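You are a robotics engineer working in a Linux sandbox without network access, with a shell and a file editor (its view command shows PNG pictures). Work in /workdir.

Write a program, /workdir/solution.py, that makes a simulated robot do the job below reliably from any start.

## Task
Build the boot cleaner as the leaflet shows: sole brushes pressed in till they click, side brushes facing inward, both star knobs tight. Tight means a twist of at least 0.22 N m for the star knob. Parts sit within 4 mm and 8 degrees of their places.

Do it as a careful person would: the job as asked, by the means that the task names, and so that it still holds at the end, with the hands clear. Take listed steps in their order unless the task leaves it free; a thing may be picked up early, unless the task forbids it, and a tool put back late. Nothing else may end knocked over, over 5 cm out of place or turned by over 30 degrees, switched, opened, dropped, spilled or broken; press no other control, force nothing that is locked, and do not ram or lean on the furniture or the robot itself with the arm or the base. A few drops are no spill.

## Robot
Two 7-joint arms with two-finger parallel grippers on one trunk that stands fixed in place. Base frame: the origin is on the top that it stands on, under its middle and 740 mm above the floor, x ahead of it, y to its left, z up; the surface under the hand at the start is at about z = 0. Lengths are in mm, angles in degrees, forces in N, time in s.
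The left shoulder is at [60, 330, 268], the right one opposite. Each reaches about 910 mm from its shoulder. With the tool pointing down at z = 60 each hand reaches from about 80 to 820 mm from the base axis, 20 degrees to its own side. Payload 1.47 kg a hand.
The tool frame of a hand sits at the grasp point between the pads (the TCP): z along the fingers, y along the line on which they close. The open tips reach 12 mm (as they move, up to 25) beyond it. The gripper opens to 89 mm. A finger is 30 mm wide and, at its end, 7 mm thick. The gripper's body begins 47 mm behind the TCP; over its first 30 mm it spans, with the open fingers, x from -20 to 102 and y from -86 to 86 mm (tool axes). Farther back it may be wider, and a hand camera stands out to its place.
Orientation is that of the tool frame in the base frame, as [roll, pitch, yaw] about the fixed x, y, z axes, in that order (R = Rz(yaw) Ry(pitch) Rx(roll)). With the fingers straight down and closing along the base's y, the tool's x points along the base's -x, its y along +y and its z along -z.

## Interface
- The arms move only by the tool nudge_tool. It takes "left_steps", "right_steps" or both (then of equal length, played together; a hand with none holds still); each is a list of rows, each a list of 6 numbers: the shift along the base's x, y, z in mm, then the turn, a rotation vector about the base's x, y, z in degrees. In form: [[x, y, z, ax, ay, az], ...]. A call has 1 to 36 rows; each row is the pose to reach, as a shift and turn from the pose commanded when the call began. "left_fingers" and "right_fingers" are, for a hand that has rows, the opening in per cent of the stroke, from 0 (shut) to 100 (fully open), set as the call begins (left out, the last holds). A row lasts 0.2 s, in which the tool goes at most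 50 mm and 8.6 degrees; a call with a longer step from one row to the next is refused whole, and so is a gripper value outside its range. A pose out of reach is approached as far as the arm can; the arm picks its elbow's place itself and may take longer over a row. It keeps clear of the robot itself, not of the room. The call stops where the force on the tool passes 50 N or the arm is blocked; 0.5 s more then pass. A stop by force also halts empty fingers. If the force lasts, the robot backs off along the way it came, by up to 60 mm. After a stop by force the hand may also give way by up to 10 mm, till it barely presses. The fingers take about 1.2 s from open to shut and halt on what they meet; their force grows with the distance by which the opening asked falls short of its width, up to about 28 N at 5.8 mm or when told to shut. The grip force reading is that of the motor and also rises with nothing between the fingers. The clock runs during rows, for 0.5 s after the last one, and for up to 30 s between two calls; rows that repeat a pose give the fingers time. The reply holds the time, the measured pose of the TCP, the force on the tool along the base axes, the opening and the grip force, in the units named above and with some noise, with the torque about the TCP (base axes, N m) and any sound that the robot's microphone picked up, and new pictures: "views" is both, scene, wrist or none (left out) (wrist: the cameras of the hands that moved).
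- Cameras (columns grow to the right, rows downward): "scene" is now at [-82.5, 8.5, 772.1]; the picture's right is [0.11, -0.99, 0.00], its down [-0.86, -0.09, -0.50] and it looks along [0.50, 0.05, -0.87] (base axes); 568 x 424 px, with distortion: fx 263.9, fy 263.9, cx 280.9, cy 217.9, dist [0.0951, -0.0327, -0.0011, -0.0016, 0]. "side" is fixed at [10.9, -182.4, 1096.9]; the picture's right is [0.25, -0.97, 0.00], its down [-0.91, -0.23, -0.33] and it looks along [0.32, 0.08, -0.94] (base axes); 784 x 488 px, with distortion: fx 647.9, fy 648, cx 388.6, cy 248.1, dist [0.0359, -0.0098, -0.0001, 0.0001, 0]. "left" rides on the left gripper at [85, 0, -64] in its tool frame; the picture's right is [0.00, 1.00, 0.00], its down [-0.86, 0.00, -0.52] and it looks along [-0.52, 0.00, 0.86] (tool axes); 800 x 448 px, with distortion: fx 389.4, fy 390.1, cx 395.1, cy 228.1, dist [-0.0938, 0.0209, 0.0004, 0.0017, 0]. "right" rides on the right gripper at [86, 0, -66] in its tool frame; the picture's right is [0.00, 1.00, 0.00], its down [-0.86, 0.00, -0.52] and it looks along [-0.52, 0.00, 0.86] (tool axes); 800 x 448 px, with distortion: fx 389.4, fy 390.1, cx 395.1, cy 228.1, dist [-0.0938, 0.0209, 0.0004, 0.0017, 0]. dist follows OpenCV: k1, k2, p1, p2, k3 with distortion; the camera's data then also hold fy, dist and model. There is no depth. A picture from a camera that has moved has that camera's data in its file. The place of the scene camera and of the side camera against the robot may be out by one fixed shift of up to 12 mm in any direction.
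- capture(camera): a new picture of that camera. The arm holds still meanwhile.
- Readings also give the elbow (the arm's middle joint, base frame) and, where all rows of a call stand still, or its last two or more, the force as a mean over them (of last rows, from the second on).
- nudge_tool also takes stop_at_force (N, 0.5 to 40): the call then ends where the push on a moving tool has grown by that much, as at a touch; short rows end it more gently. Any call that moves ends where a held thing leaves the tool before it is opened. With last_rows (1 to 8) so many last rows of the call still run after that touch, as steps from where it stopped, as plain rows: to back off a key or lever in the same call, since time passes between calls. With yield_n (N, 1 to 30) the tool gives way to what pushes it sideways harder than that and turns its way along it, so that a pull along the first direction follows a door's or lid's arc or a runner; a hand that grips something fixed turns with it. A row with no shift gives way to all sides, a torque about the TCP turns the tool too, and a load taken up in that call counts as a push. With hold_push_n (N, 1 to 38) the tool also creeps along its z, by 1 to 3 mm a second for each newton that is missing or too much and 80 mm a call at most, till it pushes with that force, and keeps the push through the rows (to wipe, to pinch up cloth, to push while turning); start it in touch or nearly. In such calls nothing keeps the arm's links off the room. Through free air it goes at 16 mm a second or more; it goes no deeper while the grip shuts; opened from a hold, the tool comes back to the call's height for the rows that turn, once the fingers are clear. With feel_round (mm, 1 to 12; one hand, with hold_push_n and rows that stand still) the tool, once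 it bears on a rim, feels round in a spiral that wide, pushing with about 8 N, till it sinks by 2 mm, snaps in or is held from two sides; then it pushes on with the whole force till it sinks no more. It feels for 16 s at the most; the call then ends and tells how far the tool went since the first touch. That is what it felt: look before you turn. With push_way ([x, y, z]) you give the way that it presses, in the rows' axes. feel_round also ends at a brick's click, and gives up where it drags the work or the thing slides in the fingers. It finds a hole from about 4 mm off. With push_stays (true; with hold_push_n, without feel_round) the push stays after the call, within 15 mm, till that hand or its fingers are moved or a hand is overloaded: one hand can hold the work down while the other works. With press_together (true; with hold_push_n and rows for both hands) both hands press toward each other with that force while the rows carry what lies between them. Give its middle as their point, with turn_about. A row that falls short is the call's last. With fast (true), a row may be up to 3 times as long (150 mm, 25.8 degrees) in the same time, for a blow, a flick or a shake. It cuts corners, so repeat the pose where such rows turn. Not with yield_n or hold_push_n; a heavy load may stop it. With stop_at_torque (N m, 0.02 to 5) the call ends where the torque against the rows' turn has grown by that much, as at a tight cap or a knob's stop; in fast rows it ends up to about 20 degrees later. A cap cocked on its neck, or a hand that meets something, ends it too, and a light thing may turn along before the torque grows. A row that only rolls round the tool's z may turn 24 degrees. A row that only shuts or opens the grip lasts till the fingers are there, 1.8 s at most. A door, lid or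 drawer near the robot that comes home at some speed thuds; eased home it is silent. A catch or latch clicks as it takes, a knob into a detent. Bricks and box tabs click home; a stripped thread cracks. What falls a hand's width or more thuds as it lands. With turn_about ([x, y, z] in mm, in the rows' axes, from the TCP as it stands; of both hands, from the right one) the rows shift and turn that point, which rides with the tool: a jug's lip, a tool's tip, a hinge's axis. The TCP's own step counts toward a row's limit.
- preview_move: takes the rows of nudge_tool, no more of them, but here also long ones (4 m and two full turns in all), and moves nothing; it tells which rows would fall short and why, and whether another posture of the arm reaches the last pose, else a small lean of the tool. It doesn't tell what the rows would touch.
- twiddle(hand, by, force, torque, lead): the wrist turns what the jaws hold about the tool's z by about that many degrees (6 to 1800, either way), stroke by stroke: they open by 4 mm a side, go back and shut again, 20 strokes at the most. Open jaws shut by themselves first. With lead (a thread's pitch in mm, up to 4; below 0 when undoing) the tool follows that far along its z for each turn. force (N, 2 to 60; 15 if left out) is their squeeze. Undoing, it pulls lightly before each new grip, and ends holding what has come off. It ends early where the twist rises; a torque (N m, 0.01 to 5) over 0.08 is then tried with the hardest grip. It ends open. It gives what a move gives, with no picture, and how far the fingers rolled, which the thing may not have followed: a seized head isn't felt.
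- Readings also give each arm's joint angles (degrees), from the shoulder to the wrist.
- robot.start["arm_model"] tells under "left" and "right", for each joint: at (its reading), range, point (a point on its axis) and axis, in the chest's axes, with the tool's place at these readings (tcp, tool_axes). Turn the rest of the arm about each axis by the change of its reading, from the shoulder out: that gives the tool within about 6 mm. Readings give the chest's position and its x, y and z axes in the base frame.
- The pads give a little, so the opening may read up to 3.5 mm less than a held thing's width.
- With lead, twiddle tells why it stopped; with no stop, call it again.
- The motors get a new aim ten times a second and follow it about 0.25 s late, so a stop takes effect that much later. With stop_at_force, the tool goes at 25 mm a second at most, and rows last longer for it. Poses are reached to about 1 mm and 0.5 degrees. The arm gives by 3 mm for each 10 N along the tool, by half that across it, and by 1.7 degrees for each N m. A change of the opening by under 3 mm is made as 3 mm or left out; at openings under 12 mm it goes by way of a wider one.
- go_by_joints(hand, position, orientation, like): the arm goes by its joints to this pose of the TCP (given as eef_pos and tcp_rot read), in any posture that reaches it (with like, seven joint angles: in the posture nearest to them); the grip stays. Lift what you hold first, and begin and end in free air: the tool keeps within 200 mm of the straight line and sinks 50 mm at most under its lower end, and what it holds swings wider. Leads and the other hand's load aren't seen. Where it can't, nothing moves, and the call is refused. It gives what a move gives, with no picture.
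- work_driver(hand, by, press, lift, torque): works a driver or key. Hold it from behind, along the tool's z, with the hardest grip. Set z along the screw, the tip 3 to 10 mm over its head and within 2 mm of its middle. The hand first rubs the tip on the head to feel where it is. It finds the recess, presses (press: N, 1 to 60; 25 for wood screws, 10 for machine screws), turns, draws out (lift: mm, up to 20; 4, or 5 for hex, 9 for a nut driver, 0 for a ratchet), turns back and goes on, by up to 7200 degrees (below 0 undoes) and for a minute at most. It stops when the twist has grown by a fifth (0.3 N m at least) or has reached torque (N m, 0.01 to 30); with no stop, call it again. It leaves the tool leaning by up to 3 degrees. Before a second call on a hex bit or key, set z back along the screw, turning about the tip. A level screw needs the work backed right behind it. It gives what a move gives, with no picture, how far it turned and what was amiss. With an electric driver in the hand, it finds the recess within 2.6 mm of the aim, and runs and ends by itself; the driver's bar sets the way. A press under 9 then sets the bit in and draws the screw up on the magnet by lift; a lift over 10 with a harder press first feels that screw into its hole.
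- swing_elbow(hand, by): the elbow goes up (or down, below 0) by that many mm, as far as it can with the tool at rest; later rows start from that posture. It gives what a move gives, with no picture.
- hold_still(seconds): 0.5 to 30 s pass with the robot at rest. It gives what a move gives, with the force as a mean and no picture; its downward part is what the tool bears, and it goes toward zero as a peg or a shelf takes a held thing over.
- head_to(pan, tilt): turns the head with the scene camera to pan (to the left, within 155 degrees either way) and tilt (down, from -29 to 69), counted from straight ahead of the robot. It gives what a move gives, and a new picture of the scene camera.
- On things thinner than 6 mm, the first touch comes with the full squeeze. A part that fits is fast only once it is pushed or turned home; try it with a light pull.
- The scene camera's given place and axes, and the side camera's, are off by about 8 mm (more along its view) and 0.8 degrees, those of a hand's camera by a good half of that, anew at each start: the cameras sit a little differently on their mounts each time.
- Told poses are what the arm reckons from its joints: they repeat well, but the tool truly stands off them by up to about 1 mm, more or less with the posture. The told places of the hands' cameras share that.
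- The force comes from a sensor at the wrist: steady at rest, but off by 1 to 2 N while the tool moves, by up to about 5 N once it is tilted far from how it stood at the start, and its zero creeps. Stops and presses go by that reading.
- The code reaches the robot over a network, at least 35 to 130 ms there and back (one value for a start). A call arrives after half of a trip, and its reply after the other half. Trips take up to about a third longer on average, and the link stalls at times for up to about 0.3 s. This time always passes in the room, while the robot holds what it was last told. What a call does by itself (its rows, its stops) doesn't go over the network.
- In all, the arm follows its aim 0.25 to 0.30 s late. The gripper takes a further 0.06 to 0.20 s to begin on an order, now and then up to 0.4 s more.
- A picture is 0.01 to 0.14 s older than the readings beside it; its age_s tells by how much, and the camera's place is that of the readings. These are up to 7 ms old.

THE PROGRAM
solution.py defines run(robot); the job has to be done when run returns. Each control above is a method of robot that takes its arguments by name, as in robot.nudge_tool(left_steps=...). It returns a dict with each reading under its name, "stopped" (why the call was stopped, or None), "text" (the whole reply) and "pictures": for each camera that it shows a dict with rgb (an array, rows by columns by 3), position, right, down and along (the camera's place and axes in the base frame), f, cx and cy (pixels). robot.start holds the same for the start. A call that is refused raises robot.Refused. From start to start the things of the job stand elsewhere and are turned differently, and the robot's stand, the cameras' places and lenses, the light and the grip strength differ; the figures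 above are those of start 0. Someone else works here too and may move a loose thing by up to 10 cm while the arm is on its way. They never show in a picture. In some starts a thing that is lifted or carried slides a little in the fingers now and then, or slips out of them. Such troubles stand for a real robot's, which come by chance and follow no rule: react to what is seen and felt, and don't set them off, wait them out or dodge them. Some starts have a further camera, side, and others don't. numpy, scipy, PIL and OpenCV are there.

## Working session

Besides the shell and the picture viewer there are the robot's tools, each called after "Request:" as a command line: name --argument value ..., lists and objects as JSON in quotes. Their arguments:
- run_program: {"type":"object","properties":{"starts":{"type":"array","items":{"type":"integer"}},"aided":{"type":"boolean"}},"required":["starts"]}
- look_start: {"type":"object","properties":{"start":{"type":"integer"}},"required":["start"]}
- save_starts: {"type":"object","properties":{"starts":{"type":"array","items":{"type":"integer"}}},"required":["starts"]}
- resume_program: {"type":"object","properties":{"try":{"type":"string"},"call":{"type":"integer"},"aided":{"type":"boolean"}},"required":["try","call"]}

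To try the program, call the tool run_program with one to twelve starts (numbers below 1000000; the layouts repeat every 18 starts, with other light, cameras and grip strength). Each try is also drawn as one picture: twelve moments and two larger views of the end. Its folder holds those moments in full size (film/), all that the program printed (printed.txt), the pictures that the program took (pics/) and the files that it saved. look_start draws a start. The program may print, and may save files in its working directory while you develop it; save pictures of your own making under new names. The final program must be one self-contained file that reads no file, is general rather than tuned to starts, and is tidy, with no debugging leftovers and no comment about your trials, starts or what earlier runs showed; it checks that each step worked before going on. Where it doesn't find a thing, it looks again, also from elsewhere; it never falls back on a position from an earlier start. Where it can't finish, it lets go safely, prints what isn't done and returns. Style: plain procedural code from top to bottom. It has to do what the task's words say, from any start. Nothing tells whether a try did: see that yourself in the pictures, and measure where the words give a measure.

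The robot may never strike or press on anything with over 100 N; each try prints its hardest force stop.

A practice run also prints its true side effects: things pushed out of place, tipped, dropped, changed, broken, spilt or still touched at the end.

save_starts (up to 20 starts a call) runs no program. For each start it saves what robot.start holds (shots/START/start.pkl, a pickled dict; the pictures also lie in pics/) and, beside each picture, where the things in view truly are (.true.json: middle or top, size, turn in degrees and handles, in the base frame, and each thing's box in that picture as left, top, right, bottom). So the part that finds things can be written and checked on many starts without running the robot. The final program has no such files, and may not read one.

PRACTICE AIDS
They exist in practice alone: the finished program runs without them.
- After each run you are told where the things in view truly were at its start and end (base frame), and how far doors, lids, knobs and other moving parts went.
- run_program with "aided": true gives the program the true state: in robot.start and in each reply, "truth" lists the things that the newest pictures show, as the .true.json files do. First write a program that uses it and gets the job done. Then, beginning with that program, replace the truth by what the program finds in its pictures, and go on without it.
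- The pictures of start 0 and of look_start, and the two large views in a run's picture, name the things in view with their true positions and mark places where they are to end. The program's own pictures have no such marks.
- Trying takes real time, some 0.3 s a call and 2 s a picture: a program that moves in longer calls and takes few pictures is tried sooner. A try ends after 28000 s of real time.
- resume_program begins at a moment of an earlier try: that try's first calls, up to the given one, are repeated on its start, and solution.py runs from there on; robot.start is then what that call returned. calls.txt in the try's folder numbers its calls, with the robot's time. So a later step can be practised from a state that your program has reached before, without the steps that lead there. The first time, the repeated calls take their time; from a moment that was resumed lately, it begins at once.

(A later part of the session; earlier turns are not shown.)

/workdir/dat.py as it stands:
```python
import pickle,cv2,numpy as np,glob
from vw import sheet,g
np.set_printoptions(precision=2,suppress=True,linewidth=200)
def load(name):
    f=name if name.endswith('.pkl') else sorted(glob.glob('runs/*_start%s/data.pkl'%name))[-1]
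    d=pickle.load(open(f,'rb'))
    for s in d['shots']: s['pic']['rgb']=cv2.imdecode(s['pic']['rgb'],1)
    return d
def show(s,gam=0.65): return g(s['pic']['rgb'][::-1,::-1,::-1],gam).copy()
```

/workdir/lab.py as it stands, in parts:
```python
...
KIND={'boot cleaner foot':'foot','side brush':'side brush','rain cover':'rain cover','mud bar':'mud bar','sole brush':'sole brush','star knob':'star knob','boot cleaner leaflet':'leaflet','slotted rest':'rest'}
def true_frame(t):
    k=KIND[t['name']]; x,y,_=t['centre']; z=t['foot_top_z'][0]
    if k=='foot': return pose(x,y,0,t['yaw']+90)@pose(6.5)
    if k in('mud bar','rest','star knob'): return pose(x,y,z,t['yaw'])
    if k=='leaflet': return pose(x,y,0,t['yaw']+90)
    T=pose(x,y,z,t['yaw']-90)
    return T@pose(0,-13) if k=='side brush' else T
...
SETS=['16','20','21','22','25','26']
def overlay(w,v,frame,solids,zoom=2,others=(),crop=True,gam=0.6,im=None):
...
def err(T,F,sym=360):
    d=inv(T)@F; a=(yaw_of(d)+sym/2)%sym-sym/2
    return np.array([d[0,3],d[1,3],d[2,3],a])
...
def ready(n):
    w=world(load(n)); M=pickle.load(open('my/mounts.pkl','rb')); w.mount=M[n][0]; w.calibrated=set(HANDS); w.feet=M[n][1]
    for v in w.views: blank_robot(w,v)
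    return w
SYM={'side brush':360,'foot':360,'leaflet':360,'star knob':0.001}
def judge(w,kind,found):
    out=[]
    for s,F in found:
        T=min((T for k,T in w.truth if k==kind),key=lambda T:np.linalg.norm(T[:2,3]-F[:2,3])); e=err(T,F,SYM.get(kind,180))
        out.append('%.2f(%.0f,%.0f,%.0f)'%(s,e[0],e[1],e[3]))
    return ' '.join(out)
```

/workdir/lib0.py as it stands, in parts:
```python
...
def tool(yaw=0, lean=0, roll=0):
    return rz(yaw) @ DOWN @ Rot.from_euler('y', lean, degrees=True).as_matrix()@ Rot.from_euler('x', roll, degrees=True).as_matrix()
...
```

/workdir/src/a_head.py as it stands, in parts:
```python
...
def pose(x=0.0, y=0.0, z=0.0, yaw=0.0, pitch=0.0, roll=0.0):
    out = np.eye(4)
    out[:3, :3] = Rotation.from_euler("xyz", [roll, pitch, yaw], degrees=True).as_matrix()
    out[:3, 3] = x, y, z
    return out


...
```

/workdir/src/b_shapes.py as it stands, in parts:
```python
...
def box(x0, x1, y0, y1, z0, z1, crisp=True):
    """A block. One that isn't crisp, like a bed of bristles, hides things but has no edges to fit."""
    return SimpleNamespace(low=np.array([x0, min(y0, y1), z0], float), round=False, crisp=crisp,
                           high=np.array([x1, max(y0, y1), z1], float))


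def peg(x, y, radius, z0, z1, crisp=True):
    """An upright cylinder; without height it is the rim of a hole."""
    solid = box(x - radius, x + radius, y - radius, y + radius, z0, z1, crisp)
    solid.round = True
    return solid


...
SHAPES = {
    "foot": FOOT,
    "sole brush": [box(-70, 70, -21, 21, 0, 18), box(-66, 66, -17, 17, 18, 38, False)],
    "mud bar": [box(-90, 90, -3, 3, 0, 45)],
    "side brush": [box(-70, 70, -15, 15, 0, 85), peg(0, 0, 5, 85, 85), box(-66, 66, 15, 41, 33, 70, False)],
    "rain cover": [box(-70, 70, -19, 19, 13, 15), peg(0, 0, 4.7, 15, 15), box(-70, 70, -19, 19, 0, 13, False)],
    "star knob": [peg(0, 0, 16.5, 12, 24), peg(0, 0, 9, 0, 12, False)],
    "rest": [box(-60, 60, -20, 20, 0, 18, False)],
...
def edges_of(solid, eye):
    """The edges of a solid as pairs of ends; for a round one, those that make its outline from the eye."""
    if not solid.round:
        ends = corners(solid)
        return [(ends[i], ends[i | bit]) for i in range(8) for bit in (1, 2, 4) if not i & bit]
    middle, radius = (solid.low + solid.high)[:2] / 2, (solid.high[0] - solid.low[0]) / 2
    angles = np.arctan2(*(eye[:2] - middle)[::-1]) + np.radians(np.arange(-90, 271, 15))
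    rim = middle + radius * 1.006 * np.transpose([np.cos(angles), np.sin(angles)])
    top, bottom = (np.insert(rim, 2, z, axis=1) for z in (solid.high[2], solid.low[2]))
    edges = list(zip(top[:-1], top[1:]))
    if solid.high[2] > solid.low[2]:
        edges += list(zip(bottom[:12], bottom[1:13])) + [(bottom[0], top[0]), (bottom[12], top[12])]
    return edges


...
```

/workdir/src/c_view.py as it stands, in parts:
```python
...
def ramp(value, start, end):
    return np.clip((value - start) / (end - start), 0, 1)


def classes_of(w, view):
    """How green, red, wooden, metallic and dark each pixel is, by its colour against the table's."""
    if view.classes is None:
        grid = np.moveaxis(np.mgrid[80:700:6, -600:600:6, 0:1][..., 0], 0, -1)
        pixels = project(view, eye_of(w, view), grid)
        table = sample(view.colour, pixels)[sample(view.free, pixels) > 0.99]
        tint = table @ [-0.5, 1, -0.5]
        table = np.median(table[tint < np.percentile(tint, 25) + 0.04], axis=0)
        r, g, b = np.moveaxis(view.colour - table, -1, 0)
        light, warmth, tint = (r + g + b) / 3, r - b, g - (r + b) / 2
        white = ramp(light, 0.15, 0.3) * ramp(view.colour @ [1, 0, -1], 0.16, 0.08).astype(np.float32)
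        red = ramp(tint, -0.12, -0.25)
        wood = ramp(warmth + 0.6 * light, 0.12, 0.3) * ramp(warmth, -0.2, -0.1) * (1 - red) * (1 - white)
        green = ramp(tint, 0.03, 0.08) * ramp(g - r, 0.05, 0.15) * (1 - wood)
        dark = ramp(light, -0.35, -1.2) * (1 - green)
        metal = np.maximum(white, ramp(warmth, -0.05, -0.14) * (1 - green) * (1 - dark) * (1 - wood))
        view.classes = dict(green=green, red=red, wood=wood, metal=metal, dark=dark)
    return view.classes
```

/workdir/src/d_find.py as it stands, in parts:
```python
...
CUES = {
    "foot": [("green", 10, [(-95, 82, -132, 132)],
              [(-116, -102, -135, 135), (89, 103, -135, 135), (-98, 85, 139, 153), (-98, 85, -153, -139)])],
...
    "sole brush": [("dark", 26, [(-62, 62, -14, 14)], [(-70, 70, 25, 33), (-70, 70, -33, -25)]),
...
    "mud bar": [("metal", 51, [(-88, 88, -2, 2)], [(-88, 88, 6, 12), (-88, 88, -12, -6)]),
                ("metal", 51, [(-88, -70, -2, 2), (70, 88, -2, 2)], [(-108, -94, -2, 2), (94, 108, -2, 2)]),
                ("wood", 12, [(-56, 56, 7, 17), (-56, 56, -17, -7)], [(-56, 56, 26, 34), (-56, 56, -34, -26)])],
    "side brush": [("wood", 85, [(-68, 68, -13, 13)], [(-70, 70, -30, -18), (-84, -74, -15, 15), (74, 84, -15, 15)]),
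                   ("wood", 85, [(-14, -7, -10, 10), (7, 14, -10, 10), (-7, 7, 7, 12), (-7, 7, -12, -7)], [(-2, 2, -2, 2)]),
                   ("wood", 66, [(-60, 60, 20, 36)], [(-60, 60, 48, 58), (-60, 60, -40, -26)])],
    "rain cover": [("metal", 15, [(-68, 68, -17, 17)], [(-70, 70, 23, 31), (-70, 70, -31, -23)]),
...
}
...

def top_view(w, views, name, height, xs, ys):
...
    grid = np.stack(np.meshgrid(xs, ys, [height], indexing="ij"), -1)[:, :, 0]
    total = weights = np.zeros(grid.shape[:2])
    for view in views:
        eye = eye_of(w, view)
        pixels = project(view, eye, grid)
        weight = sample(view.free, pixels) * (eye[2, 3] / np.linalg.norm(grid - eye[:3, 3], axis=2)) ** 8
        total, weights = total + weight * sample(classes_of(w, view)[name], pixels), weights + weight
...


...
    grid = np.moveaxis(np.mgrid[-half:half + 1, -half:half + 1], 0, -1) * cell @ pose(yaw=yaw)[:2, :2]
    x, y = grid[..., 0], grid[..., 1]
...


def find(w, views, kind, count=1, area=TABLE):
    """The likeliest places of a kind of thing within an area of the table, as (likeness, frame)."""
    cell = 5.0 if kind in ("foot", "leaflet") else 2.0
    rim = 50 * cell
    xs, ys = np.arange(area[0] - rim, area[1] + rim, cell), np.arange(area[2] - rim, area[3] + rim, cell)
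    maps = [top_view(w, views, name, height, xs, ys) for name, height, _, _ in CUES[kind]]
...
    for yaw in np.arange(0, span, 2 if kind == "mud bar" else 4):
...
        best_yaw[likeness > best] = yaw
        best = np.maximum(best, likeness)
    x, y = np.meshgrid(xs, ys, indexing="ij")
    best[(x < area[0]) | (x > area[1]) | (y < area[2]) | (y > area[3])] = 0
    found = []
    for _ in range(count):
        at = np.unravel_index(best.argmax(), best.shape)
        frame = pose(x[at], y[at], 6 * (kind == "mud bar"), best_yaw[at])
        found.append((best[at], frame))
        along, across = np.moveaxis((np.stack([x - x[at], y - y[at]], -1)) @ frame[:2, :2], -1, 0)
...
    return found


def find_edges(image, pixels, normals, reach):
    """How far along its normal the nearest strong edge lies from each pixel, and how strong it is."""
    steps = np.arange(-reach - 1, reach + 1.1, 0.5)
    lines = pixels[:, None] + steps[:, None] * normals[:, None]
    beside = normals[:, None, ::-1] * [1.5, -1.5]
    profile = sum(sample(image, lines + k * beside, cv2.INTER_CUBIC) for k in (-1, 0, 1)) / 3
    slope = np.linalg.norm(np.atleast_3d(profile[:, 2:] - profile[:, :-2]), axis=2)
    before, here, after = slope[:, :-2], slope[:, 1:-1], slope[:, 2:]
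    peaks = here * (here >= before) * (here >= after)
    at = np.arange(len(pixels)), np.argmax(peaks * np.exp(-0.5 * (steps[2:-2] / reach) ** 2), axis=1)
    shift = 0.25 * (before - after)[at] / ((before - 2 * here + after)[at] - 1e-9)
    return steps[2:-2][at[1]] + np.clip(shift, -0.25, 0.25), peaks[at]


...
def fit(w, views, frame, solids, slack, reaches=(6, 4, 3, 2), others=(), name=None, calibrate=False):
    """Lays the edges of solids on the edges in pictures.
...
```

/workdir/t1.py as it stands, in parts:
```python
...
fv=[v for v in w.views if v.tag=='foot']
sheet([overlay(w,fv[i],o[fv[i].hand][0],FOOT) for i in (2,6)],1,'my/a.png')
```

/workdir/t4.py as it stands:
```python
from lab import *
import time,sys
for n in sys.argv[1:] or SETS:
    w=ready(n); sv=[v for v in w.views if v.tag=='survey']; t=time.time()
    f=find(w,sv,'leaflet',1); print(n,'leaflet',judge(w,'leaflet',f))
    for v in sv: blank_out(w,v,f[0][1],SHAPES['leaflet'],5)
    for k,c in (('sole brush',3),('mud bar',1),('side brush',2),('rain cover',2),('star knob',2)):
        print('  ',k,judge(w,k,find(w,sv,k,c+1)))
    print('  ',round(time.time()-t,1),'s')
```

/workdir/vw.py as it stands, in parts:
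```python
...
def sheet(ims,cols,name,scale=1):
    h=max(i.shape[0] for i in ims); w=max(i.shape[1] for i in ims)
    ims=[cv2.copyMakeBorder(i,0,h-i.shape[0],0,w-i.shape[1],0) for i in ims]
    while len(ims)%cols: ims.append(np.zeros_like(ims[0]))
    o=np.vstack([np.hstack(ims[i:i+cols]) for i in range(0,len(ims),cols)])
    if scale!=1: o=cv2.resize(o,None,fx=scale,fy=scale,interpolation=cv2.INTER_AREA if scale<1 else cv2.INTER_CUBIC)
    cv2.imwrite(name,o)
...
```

```bash
cd /workdir; python3 - <<'E'
s=open('src/d_find.py').read()
a=s.index('    "leaflet": [('); b=s.index('    "mud bar": [(')
s=s[:a]+'''    "leaflet": [("metal", 5, [(-95, -50, -205, 205)], [(-130, -100, -210, 210)]),
                ("metal", 25, [(-95, -65, 150, 205)], [(-95, -65, 214, 250)]),
                ("metal", 25, [(-95, -65, -205, -150)], [(-95, -65, -250, -214)])],
    "sole brush": [("dark", 26, [(-62, 62, -14, 14)], [(-70, 70, 25, 33), (-70, 70, -33, -25)]),
                   ("dark", 26, [(-64, -46, -14, 14)], [(-86, -74, -16, 16)]),
                   ("dark", 26, [(46, 64, -14, 14)], [(74, 86, -16, 16)])],
'''+s[b:]
a=s.index('def stencil('); b=s.index('def find_edges(')
s=s[:a]+'''def stencil(inside, outside, yaw, cell):
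    """The kernel that takes the mean over some rectangles less the mean over others."""
    half = int(max(np.hypot(max(-x0, x1), max(-y0, y1)) for x0, x1, y0, y1 in inside + outside) / cell) + 2
    grid = np.moveaxis(np.mgrid[-half:half + 1, -half:half + 1], 0, -1) * cell @ pose(yaw=yaw)[:2, :2]
    x, y = grid[..., 0], grid[..., 1]
    inner, outer = (sum(ramp(np.min([x - x0, x1 - x, y - y0, y1 - y], axis=0), -cell / 2, cell / 2)
                        for x0, x1, y0, y1 in rectangles) for rectangles in (inside, outside))
    return (inner / inner.sum() - outer / outer.sum()).astype(np.float32)


def find(w, views, kind, count=1, area=TABLE):
    """The likeliest places of a kind of thing within an area of the table, as (likeness, frame)."""
    cell = 5.0 if kind in ("foot", "leaflet") else 2.0
    rim = 50 * cell
    xs, ys = np.arange(area[0] - rim, area[1] + rim, cell), np.arange(area[2] - rim, area[3] + rim, cell)
    maps = [top_view(w, views, name, height, xs, ys) for name, height, _, _ in CUES[kind]]
    best, best_yaw = np.zeros((2, len(xs), len(ys)))
    span = {"star knob": 1, "side brush": 360, "leaflet": 360}.get(kind, 180)
    for yaw in np.arange(0, span, 2 if kind == "mud bar" else 4):
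        cues = [cv2.filter2D(image, -1, stencil(inside, outside, yaw, cell))
                for image, (_, _, inside, outside) in zip(maps, CUES[kind])]
        likeness = (np.mean(cues, axis=0) + np.min(cues, axis=0)) / 2
        best_yaw[likeness > best] = yaw
        best = np.maximum(best, likeness)
    x, y = np.meshgrid(xs, ys, indexing="ij")
    best[(x < area[0]) | (x > area[1]) | (y < area[2]) | (y > area[3])] = 0
    found = []
    for _ in range(count):
        at = np.unravel_index(best.argmax(), best.shape)
        frame = pose(x[at], y[at], 6 * (kind == "mud bar"), best_yaw[at])
        found.append((best[at], frame))
        along, across = np.moveaxis((np.stack([x - x[at], y - y[at]], -1)) @ frame[:2, :2], -1, 0)
        best[(abs(along) < (32 if kind == "star knob" else 120)) & (abs(across) < 36)] = 0
    return found


'''+s[b:]
s=s.replace('''    """A class of colour on a level plane, as the mean over the pictures, and where any of them shows it."""''','''    """A class of colour on a level plane, as the mean over the pictures; undecided where none shows it."""''')
s=s.replace("    return (total / (weights + 1e-9)).astype(np.float32), (weights > 0.005).astype(np.float32)","    return ((total + 0.0008) / (weights + 0.002)).astype(np.float32)")
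s=s.replace("TABLE = (20, 740, -640, 640)","TABLE = (20, 720, -660, 660)")
open('src/d_find.py','w').write(s)
s=open('src/c_view.py').read()
s=s.replace("ramp(light, -0.4, -0.9)","ramp(light, -0.35, -1.2)")
open('src/c_view.py','w').write(s)
E
(python3 t4.py 16 20 21 > my/o1.txt & python3 t4.py 22 25 26 > my/o2.txt; wait); cat my/o1.txt my/o2.txt
```

```text
16 leaflet 0.83(-1,-5,-1)
   sole brush 0.87(-3,-2,2) 0.76(-3,-1,-1) 0.70(-0,0,-2) 0.39(104,-518,-86)
   mud bar 0.68(2,1,0) 0.21(140,-13,-10)
   side brush 0.81(-2,1,-1) 0.61(4,-4,-3) 0.39(3,49,159)
   rain cover 0.78(-2,1,1) 0.77(0,-1,0) 0.24(-63,-45,72)
   star knob 1.00(2,0,-0) 0.99(0,2,0) 0.23(362,197,-0)
   14.7 s
20 leaflet 0.79(-5,-0,-3)
   sole brush 0.80(1,1,0) 0.80(-4,2,-2) 0.70(-2,-1,0) 0.30(-5,-267,-36)
   mud bar 0.59(-1,-0,0) 0.16(-223,-583,-74)
   side brush 0.70(1,-2,5) 0.63(-11,18,-175) 0.35(-3,-28,1)
   rain cover 0.93(0,0,-1) 0.89(1,0,1) 0.26(219,665,13)
   star knob 0.99(1,0,0) 0.98(-3,3,-0) 0.23(390,392,0)
   14.2 s
21 leaflet 0.79(-0,2,-0)
   sole brush 0.85(-3,-1,1) 0.76(2,1,2) 0.71(-1,-3,-0) 0.29(-398,307,8)
   mud bar 0.58(-1,2,0) 0.16(152,-25,-20)
   side brush 0.64(1,-2,1) 0.63(-1,-1,-4) 0.30(-13,40,-151)
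   rain cover 0.90(3,-1,1) 0.90(0,3,0) 0.20(591,13,-48)
   star knob 1.00(-1,0,0) 1.00(1,-2,0) 0.24(-244,-320,0)
   14.5 s
22 leaflet 0.71(-6,-1,-2)
   sole brush 0.89(-1,-1,2) 0.76(1,0,2) 0.61(9,1,0) 0.35(-189,123,88)
   mud bar 0.72(1,-2,0) 0.21(-55,-466,88)
   side brush 0.91(-3,3,-2) 0.76(1,-3,0) 0.31(-19,38,-156)
   rain cover 0.94(0,-0,1) 0.88(-0,-1,2) 0.19(-82,-453,38)
   star knob 1.00(0,1,0) 1.00(-0,-1,0) 0.24(526,241,0)
   14.7 s
25 leaflet 0.74(1,-1,-4)
   sole brush 0.80(0,3,2) 0.76(1,-5,1) 0.55(0,0,-1) 0.34(-39,186,71)
   mud bar 0.76(3,-0,0) 0.14(113,-424,-66)
   side brush 0.89(2,-0,-3) 0.80(0,-1,0) 0.37(-15,41,-159)
   rain cover 0.91(0,-1,0) 0.88(0,0,-2) 0.25(-66,-47,74)
   star knob 1.00(1,1,-0) 1.00(-0,2,0) 0.22(-12,348,0)
   14.5 s
26 leaflet 0.73(-3,1,-2)
   sole brush 0.83(3,1,0) 0.64(-2,-5,0) 0.41(7,-0,-5) 0.38(394,222,7)
   mud bar 0.75(-1,1,-1) 0.18(892,-103,-75)
   side brush 0.63(1,-2,3) 0.61(1,-2,-2) 0.35(-11,39,-153)
   rain cover 0.85(-0,1,-3) 0.84(0,-1,-3) 0.22(600,217,-79)
   star knob 1.00(-2,3,-0) 0.99(-1,-0,-0) 0.24(-488,-509,-0)
   14.8 s
```

```bash
cd /workdir; cat > t5.py <<'E'
from lab import *
ims=[]
def rgbtop(w,views,z,xs,ys):
    out=[]
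    for c in range(3):
        for v in views: classes_of(w,v)['c']=v.picture['rgb'][...,2-c].astype(np.float32)/255
        out.append(top_view(w,views,'c',z,xs,ys))
    return (np.dstack(out)**0.7*255).astype(np.uint8)
for n,kind,name,z in (('20','side brush','wood',85),('16','side brush','wood',85),('26','sole brush','dark',26)):
    w=ready(n); sv=[v for v in w.views if v.tag=='survey']
    for k,T in w.truth:
        if k==kind:
            xs=np.arange(-110,110,1.)+T[0,3]; ys=np.arange(-110,110,1.)+T[1,3]
            ims+=[rgbtop(w,sv,z,xs,ys),np.repeat((top_view(w,sv,name,z,xs,ys)*255).astype(np.uint8)[...,None],3,2)]
sheet(ims,6,'my/a.png',1.1)
E
python3 t5.py
```

```text
(no output)
```

View /workdir/my/a.png

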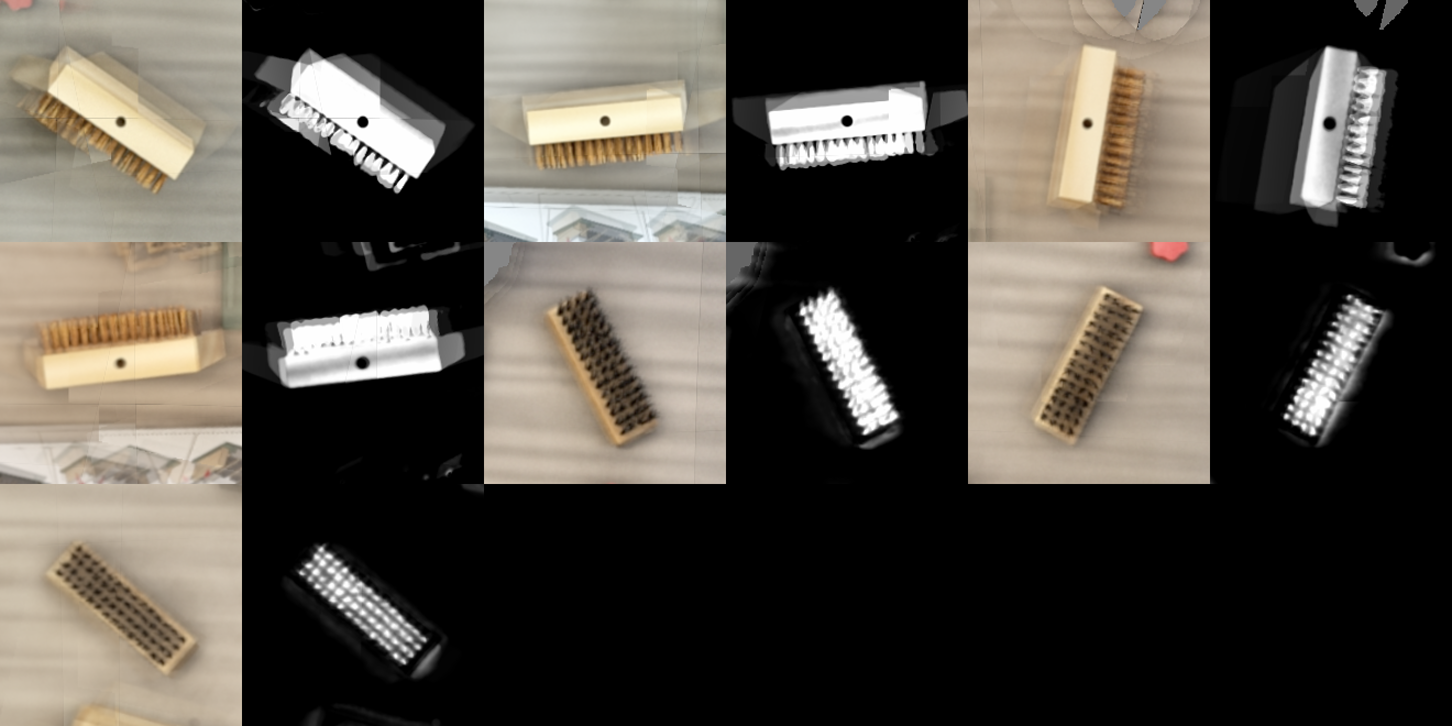

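```bash
cd /workdir; python3 - <<'E'
s=open('src/c_view.py').read()
s=s.replace('''        view.classes = dict(green=green, red=red, wood=wood, metal=metal, dark=dark)
''','''        tuft = np.ones((2 * int(2600 / max(view.told[2, 3], 150)) + 1,) * 2, np.uint8)
        rough = cv2.morphologyEx(light, cv2.MORPH_CLOSE, tuft) - cv2.morphologyEx(light, cv2.MORPH_OPEN, tuft)
        black = cv2.morphologyEx(dark * ramp(warmth, 0.7, 0.45) * (1 - red), cv2.MORPH_CLOSE, tuft)
        tawny = cv2.morphologyEx(ramp(warmth, 0.3, 0.6) * (1 - red), cv2.MORPH_CLOSE, tuft) * ramp(rough, 0.15, 0.45)
        view.classes = dict(green=green, red=red, wood=wood, metal=metal, dark=dark, black=black, tawny=tawny)
''')
s=s.replace('''"""How green, red, wooden, metallic and dark each pixel is, by its colour against the table's."""''','''"""How well each pixel fits each class, by its colour against the table's. Black and tawny are bristles."""''')
open('src/c_view.py','w').write(s)
s=open('src/d_find.py').read()
s=s.replace('("dark", 26,','("black", 28,').replace('''("wood", 66, [(-60, 60, 20, 36)], [(-60, 60, 48, 58), (-60, 60, -40, -26)])''','''("tawny", 62, [(-60, 60, 22, 38)], [(-60, 60, 50, 58), (-60, 60, -34, -18)])''')
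s=s.replace('''[("wood", 85, [(-68, 68, -13, 13)], [(-70, 70, -30, -18), (-84, -74, -15, 15), (74, 84, -15, 15)]),''','''[("wood", 85, [(-68, 68, -13, 13)], [(-70, 70, -40, -20), (-90, -74, -15, 15), (74, 90, -15, 15)]),''')
open('src/d_find.py','w').write(s)
E
(python3 t4.py 16 20 21 > my/o1.txt & python3 t4.py 22 25 26 > my/o2.txt; wait); cat my/o1.txt my/o2.txt | grep brush
cat > t6.py <<'E'
from lab import *
import sys
TAG={'rain':'rain cover','mud':'mud bar','sole':'sole brush','side':'side brush','star':'star knob'}
ims=[]
for n in SETS:
    w=ready(n)
    for v in w.views:
        k=TAG.get(v.tag)
        if k!=sys.argv[1]: continue
        T=min((T for kk,T in w.truth if kk==k),key=lambda T:np.linalg.norm(T[:2,3]-v.tool[:2,3])); x,y=T[:2,3]
        f=find(w,[v],k,2,(x-130,x+130,y-130,y+130))
        F=min(f,key=lambda f:np.linalg.norm(f[1][:2,3]-T[:2,3]))[1]
        G,sh=fit(w,[v],F,SHAPES[k],[10,10,0,0,0,0 if k=='star knob' else 8],(10,6,4,3,2,2))
        TF=[T for kk,T in w.truth if kk=='foot'][0]; off=w.feet[v.hand][:2,3]-TF[:2,3]
        print(n,v.hand[0],judge(w,k,f),'fit',err(pose(*off)@T,G,SYM.get(k,180))[[0,1,3]],round(sh,2))
        ims.append(overlay(w,v,G,SHAPES[k],zoom=2 if k!='star knob' else 3))
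sheet(ims[:12],6,'my/a.png')
E
python3 t6.py "sole brush"
```

```text
   sole brush 0.86(-3,-2,2) 0.82(0,2,-2) 0.81(-2,-2,-1) 0.37(106,-519,-90)
   side brush 0.81(-1,-1,-1) 0.72(4,-4,-3) 0.37(3,49,163)
   sole brush 0.82(1,1,0) 0.80(-3,-2,0) 0.79(1,1,-2) 0.29(-56,-54,-90)
   side brush 0.82(1,-2,1) 0.68(0,-1,-3) 0.26(-7,37,-151)
   sole brush 0.90(4,2,2) 0.86(-2,-2,-0) 0.82(-1,6,1) 0.32(-398,307,8)
   side brush 0.75(-1,-1,0) 0.71(1,-2,1) 0.27(1,43,156)
   sole brush 0.87(1,0,2) 0.84(-1,1,2) 0.82(1,1,-4) 0.36(15,545,60)
   side brush 0.96(-3,0,-2) 0.85(1,-3,0) 0.32(-8,50,-174)
   sole brush 0.86(0,0,-1) 0.84(-2,3,-2) 0.83(1,-1,-3) 0.29(68,40,65)
   side brush 0.94(-0,-0,1) 0.88(2,1,0) 0.39(0,52,165)
   sole brush 0.91(3,1,0) 0.81(-1,-6,0) 0.70(-7,0,-1) 0.40(394,222,7)
   side brush 0.71(1,-2,-1) 0.67(1,-2,-2) 0.28(16,40,151)
16 l 0.94(-2,-3,3) 0.42(51,-56,87) fit [ 0.2 -0.9 -0.3] 0.84
16 l 0.93(-3,-2,2) 0.32(62,51,78) fit [ 0.72 -0.25 -0.08] 0.91
16 r 0.80(2,1,6) 0.32(-53,-47,86) fit [-0.34 -0.8   2.57] 0.52
20 l 0.95(-2,-0,0) 0.31(57,-48,-88) fit [ 0.36 -1.1  -0.08] 0.83
20 r 0.88(-2,1,-2) 0.37(-37,-50,-66) fit [-1.97  0.53  0.38] 0.83
20 r 0.89(-3,-3,0) 0.30(64,53,84) fit [-0.12  0.14  0.44] 0.91
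21 l 0.90(-3,3,1) 0.32(57,46,85) fit [-0.84 -1.69 -0.34] 0.85
21 r 0.88(-3,-3,-0) 0.34(55,-47,-88) fit [ 0.77 -0.58  0.12] 0.95
22 l 0.90(-1,1,-2) 0.34(4,38,22) fit [-0.87  2.11  0.07] 0.85
22 r 0.86(0,0,0) 0.34(30,36,-52) fit [-0.55  0.74  0.03] 0.83
25 l 0.96(0,2,-2) 0.27(-57,46,-90) fit [-0.06 -0.67 -0.39] 0.88
25 l 0.99(2,-2,1) 0.40(53,45,89) fit [ 0.7   0.46 -0.37] 0.93
25 r 0.84(-2,-1,-1) 0.34(-49,38,75) fit [ 0.32 -0.7   0.24] 0.89
26 l 0.82(1,-2,8) 0.32(104,-52,-40) fit [-0.86 -4.21  1.59] 0.65
26 r 0.83(-3,0,3) 0.30(56,-44,-89) fit [-0.31  0.79  0.27] 0.8
```

View /workdir/my/a.png

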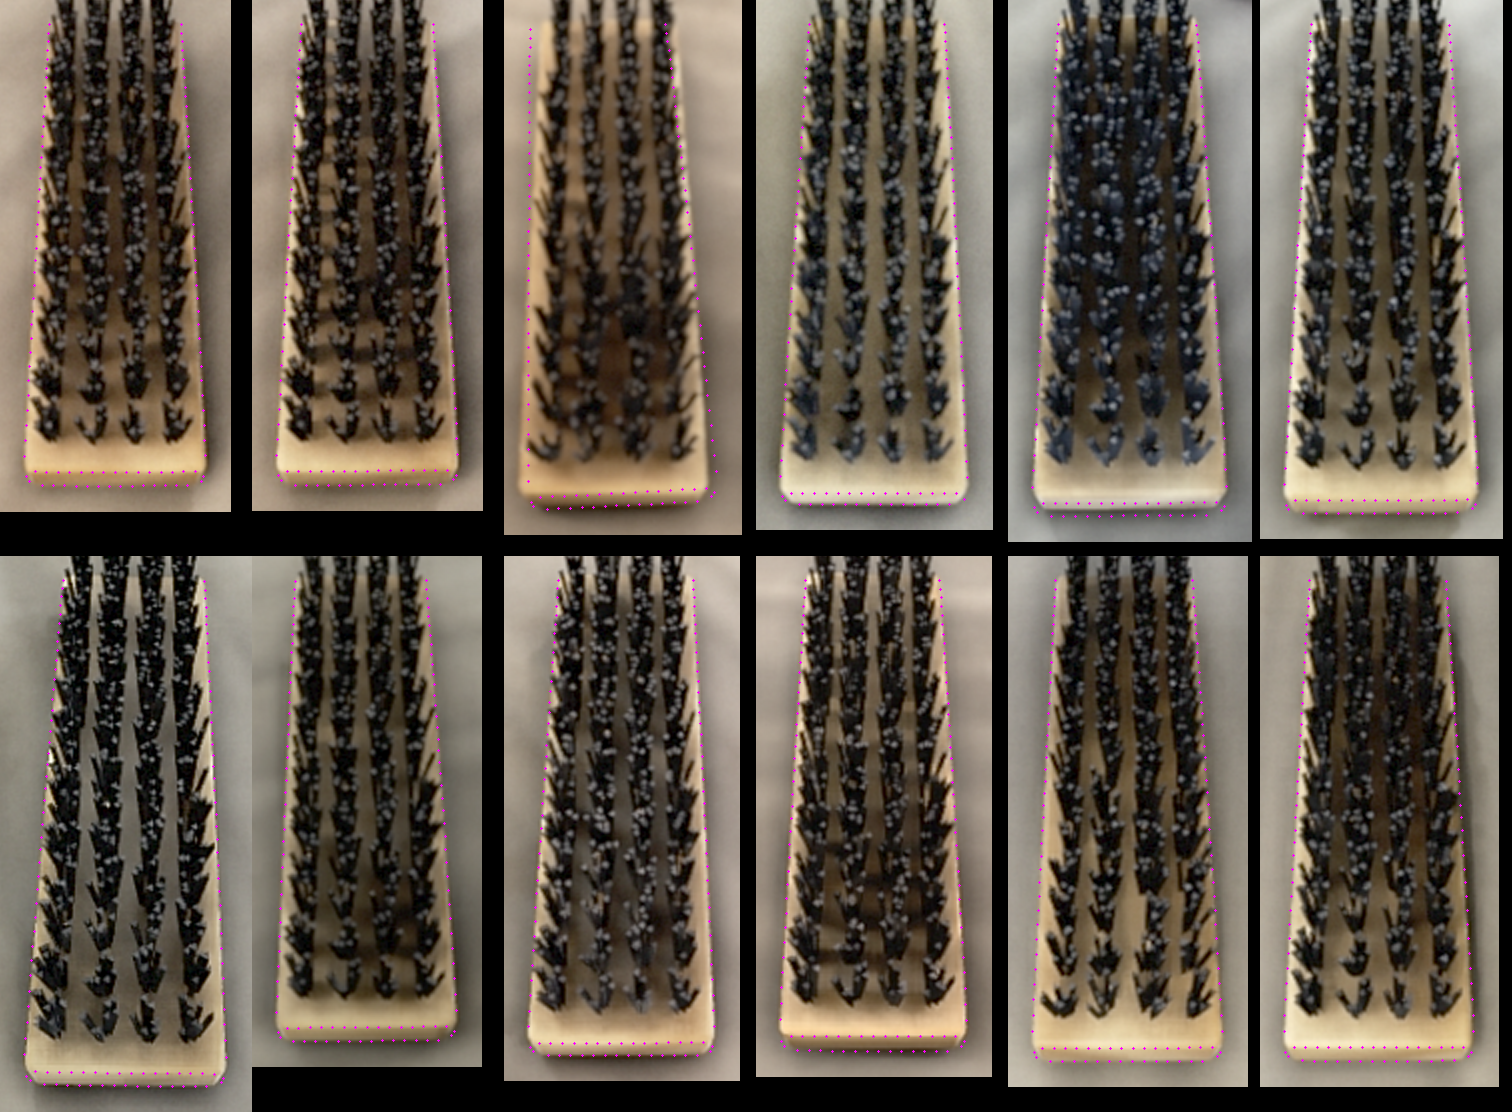

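```bash
cd /workdir; for k in "mud bar" "side brush" "rain cover" "star knob"; do echo $k; python3 t6.py "$k"; cp my/a.png "my/k_${k// /}.png"; done; python3 - <<'E'
import cv2,numpy as np
ims=[cv2.imread('/workdir/my/k_%s.png'%k) for k in ('mudbar','sidebrush','raincover','starknob')]
print([i.shape for i in ims])
ims[0]=cv2.resize(ims[0],None,fx=.8,fy=.8); ims[1]=ims[1][:ims[1].shape[0]//2]; ims[2]=ims[2][:ims[2].shape[0]//2]; ims[3]=ims[3][:ims[3].shape[0]//2]
top=np.hstack([cv2.copyMakeBorder(i,0,max(ims[0].shape[0],ims[1].shape[0])-i.shape[0],0,0,0) for i in ims[:2]])
W=max(top.shape[1],ims[2].shape[1],ims[3].shape[1])
cv2.imwrite('/workdir/my/a.png',np.vstack([cv2.copyMakeBorder(i,0,0,0,W-i.shape[1],0) for i in (top,ims[2],ims[3])]))
E
```

```text
mud bar
16 l 0.77(2,2,0) 0.16(126,128,70) fit [-0.43  0.21 -0.31] 0.99
20 l 0.84(-2,1,0) 0.15(115,74,-78) fit [-0.29 -0.58  0.52] 0.95
21 l 0.67(-1,3,0) 0.10(-75,-33,26) fit [-1.37  0.14  0.49] 0.98
22 l 0.85(2,-2,0) 0.14(116,61,-80) fit [0.44 0.1  0.33] 0.93
25 r 0.68(2,0,0) 0.17(78,92,-4) fit [ 0.09 -0.06  0.23] 0.78
26 l 0.88(2,0,-1) 0.14(-125,71,7) fit [ 0.2   0.22 -0.2 ] 0.8
side brush
16 r 0.87(2,-2,1) 0.29(4,39,-159) fit [ 0.01  0.1  -0.2 ] 0.55
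16 r 0.89(2,-0,-1) 0.32(-1,38,-153) fit [ 0.47  0.37 -0.3 ] 0.73
20 l 0.98(-1,2,1) 0.38(33,-92,-155) fit [ 1.08 -0.14  0.4 ] 0.67
20 r 0.97(-2,0,1) 0.32(9,37,153) fit [ 0.02 -0.63  0.32] 0.85
21 l 0.97(-2,1,0) 0.28(7,39,152) fit [-0.8  -0.65  0.38] 1.0
21 r 0.97(2,-1,1) 0.30(-82,38,61) fit [1.36 0.08 0.23] 0.92
22 l 0.97(-4,1,-2) 0.35(137,-2,-74) fit [-2.59  0.12 -0.18] 0.95
22 r 0.96(-2,-0,0) 0.29(7,38,152) fit [-0.08  0.42  0.25] 0.99
25 l 0.97(2,0,0) 0.34(15,39,156) fit [ 0.01  0.24 -0.38] 0.92
25 r 0.91(2,-0,1) 0.34(13,39,157) fit [-0.02 -0.35  0.44] 0.98
26 l 0.98(-0,0,-1) 0.30(10,39,151) fit [ 0.62 -0.23 -0.46] 0.9
26 r 0.90(-2,-1,-2) 0.29(-5,38,-158) fit [ 0.25  0.24 -0.28] 0.87
rain cover
16 l 0.94(-3,-0,1) 0.15(107,68,1) fit [0.3  0.27 0.09] 0.92
20 r 0.98(0,0,-1) 0.15(11,98,-53) fit [ 0.11 -0.13  0.39] 0.9
21 l 0.98(-0,-0,0) 0.57(0,-1,1) fit [ 0.3  -1.32  0.38] 0.99
21 l 0.98(2,0,1) 0.92(-1,2,0) fit [-0.79 -0.38 -0.06] 0.98
25 r 0.91(-0,2,2) 0.18(-69,-49,78) fit [-0.45  0.01  0.52] 0.98
26 r 0.96(0,0,1) 0.15(-103,35,-39) fit [0.08 0.82 0.49] 0.9
star knob
16 r 1.00(2,1,-0) 0.64(-7,-4,0) fit [ 0.24  1.23 -0.  ] 0.58
20 l 1.00(-0,3,-0) 0.26(-76,-44,-0) fit [ 0.13  0.22 -0.  ] 0.51
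20 r 1.00(-0,2,0) 0.29(78,-51,0) fit [0.02 0.12 0.  ] 0.5
21 l 1.00(0,0,0) 0.29(80,47,0) fit [-2.55 -0.63  0.  ] 0.58
21 r 1.00(-0,-2,0) 0.29(-70,44,0) fit [ 1.32 -0.64  0.  ] 0.64
22 l 1.00(-2,1,0) 0.28(-75,-45,0) fit [-0.98  2.23  0.  ] 0.59
22 l 1.00(-2,2,0) 0.86(1,-4,0) fit [-0.99  2.54  0.  ] 0.62
25 l 1.00(-0,4,0) 0.96(5,3,-0) fit [-0.98  0.35  0.  ] 0.56
26 l 0.94(-4,-1,-0) 0.29(-69,49,-0) fit [-2.14 -0.87 -0.  ] 0.59
[(753, 528, 3), (1274, 1266, 3), (589, 1536, 3), (534, 1584, 3)]
```

View /workdir/my/a.png

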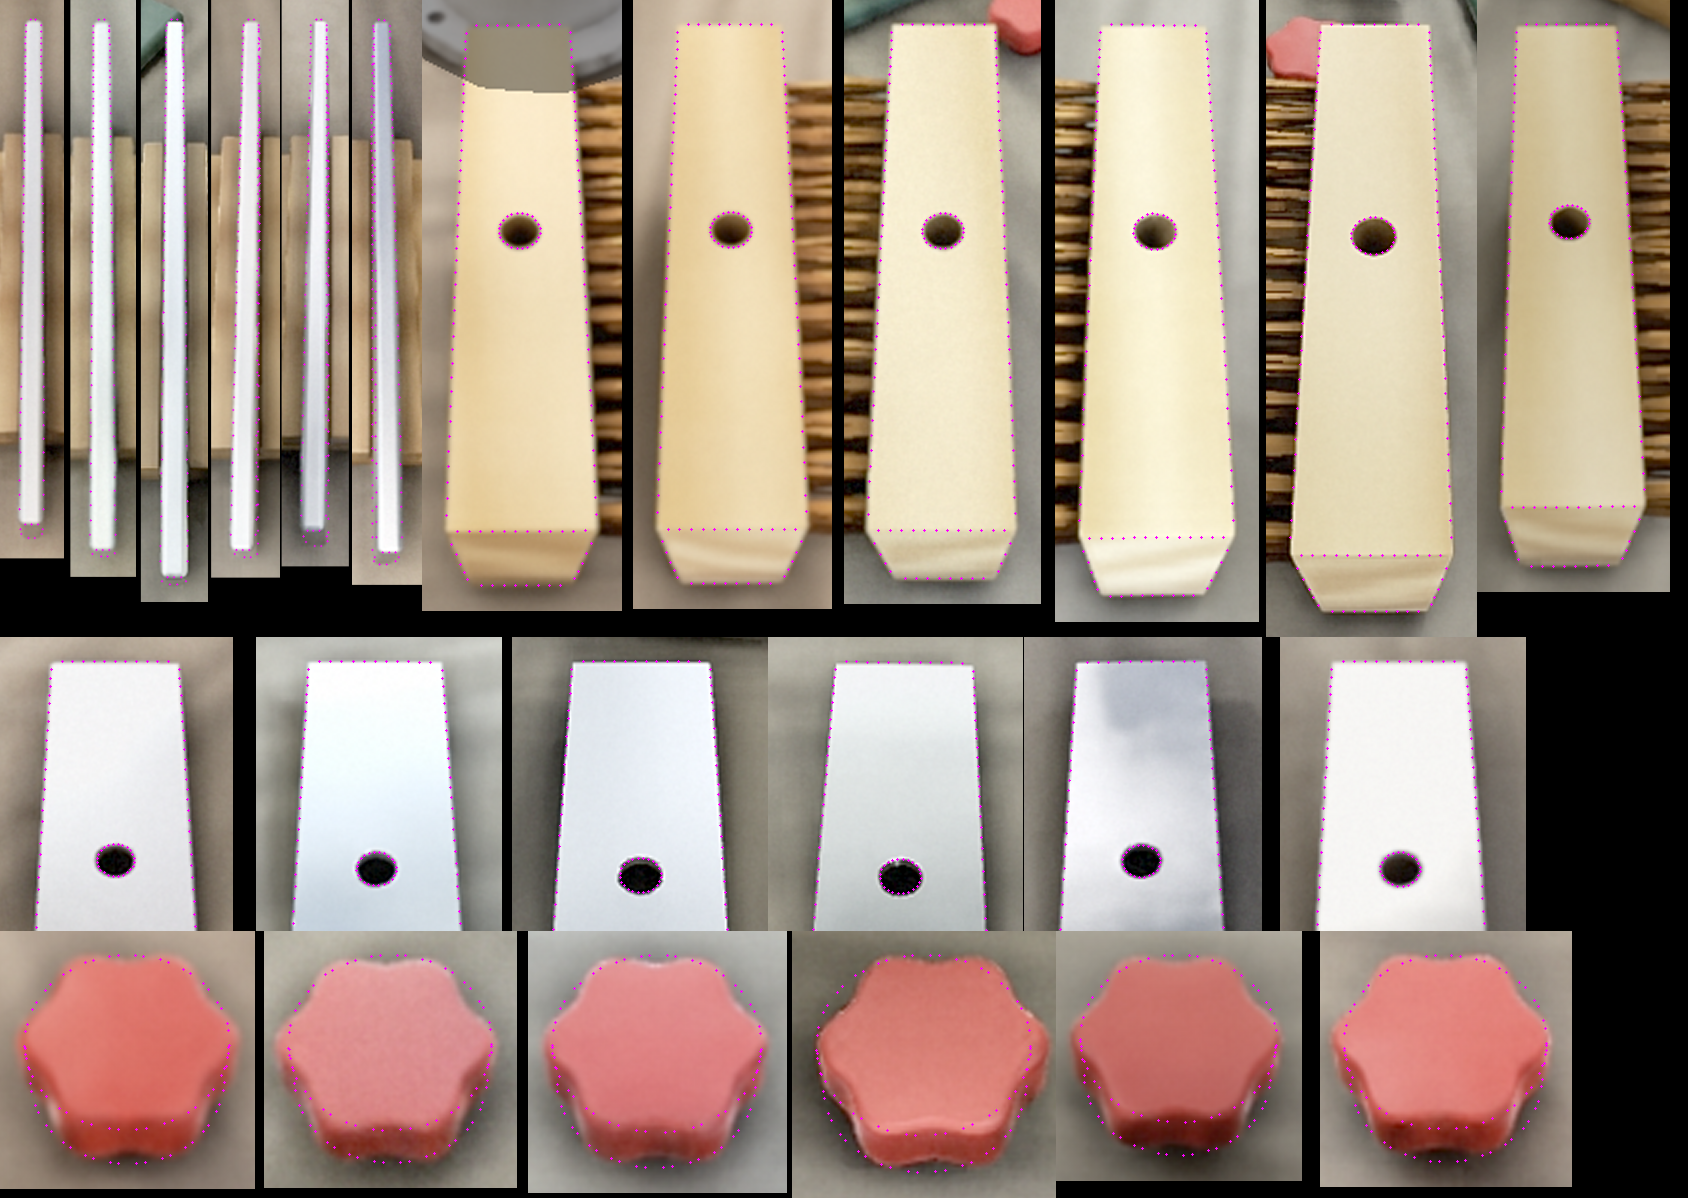

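```bash
cd /workdir; python3 - <<'E'
s=open('src/b_shapes.py').read()
s=s.replace('''def peg(x, y, radius, z0, z1, crisp=True):
    """An upright cylinder; without height it is the rim of a hole."""
    solid = box(x - radius, x + radius, y - radius, y + radius, z0, z1, crisp)
    solid.round = True
''','''def peg(x, y, radius, z0, z1, crisp=True, lobes=0.0):
    """An upright cylinder, with six lobes if they are given a height. A flat one is the rim of a hole."""
    solid = box(x - radius, x + radius, y - radius, y + radius, z0, z1, crisp)
    solid.round, solid.lobes = True, lobes
''')
s=s.replace("peg(0, 0, 16.5, 12, 24)","peg(0, 0, 16.2, 12.5, 23.5, lobes=1.6)")
s=s.replace('''    angles = np.arctan2(*(eye[:2] - middle)[::-1]) + np.radians(np.arange(-90, 271, 15))
    rim = middle + radius * 1.006 * np.transpose([np.cos(angles), np.sin(angles)])
''','''    half = 30 if solid.lobes else 12
    angles = np.arctan2(*(eye[:2] - middle)[::-1]) + np.linspace(-0.5, 1.5, 2 * half + 1) * np.pi
    rim = middle + ((radius + solid.lobes * np.cos(6 * angles)) * [np.cos(angles), np.sin(angles)]).T
''')
s=s.replace("list(zip(bottom[:12], bottom[1:13])) + [(bottom[0], top[0]), (bottom[12], top[12])]","list(zip(bottom[:half], bottom[1:])) + [(bottom[0], top[0]), (bottom[half], top[half])]")
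open('src/b_shapes.py','w').write(s)
E
cat > t7.py <<'E'
from lab import *
ims=[];k='star knob'
for n in SETS:
    w=ready(n)
    for v in w.views:
        if v.tag!='star': continue
        T=min((T for kk,T in w.truth if kk==k),key=lambda T:np.linalg.norm(T[:2,3]-v.tool[:2,3]))
        G,sh=max((fit(w,[v],T@pose(2,2,yaw=a),SHAPES[k],[10,10,0,0,0,20],(10,6,4,3,2,2)) for a in(-18,2,22)),key=lambda c:c[1])
        print(n,err(T,G,60),round(sh,2)); ims.append(overlay(w,v,G,SHAPES[k],zoom=4))
sheet(ims[:5],5,'my/a.png')
E
python3 t7.py
cat > mklay.py <<'E'
from lab import *
import json
L={}
for i in range(18):
    th={}
    for f in glob.glob('shots/%d/pics/*.true.json'%i):
        t=json.load(open(f)); t=t['things'] if isinstance(t,dict) else t
        for x in t: th[(x['name'],tuple(x['centre']))]=x
    for f in glob.glob('runs/*_start%d/data.pkl'%(i+18)):
        for x in pickle.load(open(f,'rb'))['truth']: th[(x['name'],tuple(x['centre']))]=x
    L[i]=[(KIND[t['name']],true_frame(t)) for t in th.values()]
    s=''
    for k,T in L[i]:
        r=sorted(np.hypot(*(T[:2,3]-[60,330*v])) for v in(1,-1))
        if r[0]<225 or np.hypot(*T[:2,3])<150: s+=' %s(%d,%d r%d/%d)'%(k[:4],T[0,3],T[1,3],*r)
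    print(i,len(L[i]),s)
pickle.dump(L,open('my/layouts.pkl','wb'))
st=pickle.load(open('shots/0/start.pkl','rb')); print(st['arm_model']['left']['range'])
E
python3 mklay.py
```

```text
16 [ 0.08 -0.07  0.    0.72] 0.76
20 [0.05 1.16 0.   2.46] 0.84
20 [ 0.19 -0.13  0.    3.14] 0.85
21 [-1.07  1.64  0.   -0.38] 0.89
21 [ 0.07 -1.21  0.   -0.55] 0.88
22 [-0.09 -0.12  0.    0.76] 0.94
22 [0.01 0.16 0.   0.53] 0.93
25 [ 0.37  1.18  0.   -0.95] 0.88
26 [-1.34  0.06  0.   -0.42] 0.85
0 13  sole(250,-342 r190/698) star(180,-148 r218/492)
1 13  rain(238,-345 r178/698) rain(66,157 r173/487) sole(253,290 r197/649) sole(225,-202 r208/557) star(95,-61 r271/392)
2 13  rain(264,-256 r217/620) rain(111,144 r192/476) sole(139,-20 r319/358)
3 13  rain(135,28 r311/365) rain(159,147 r208/487) sole(238,381 r185/732)
4 13  rain(146,-165 r186/502) rain(148,208 r150/545) sole(209,392 r161/737)
5 13  rain(179,-321 r119/661) rain(120,59 r277/393) sole(104,208 r129/539)
6 13  rain(131,46 r292/382) rain(217,178 r218/531) sole(272,340 r212/702) star(125,236 r114/569)
7 13  rain(139,-494 r182/827) rain(102,-60 r273/392) star(234,-238 r196/594) star(167,-265 r125/604)
8 13  rain(204,331 r144/676) sole(184,474 r190/813) star(194,261 r150/606)
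9 13  sole(278,317 r218/682) star(107,-159 r177/491)
10 13  rain(175,-190 r181/532) sole(238,318 r178/672) star(171,212 r162/553) star(139,26 r314/364)
11 13  sole(256,273 r204/634) star(278,342 r218/706) star(111,-16 r318/349)
12 13  rain(212,-310 r153/657) rain(94,31 r300/362)
13 13  rain(170,-158 r204/500) rain(115,195 r145/527) star(132,21 r317/358)
14 13  sole(222,-353 r163/701) star(177,191 r181/533) star(111,-115 r220/447)
15 13  rain(144,-197 r157/533) sole(224,434 r194/781) star(279,-341 r219/705)
16 13  side(244,292 r188/649) rain(208,-311 r149/657) star(164,-190 r174/530)
17 13  rain(242,335 r182/689) sole(183,-255 r144/597) star(120,39 r297/373)
[[-175.0, 175.0], [-116.0, 118.0], [-175.0, 175.0], [-3.0, 181.0], [-175.0, 175.0], [-95.0, 178.0], [-175.0, 175.0]]
```

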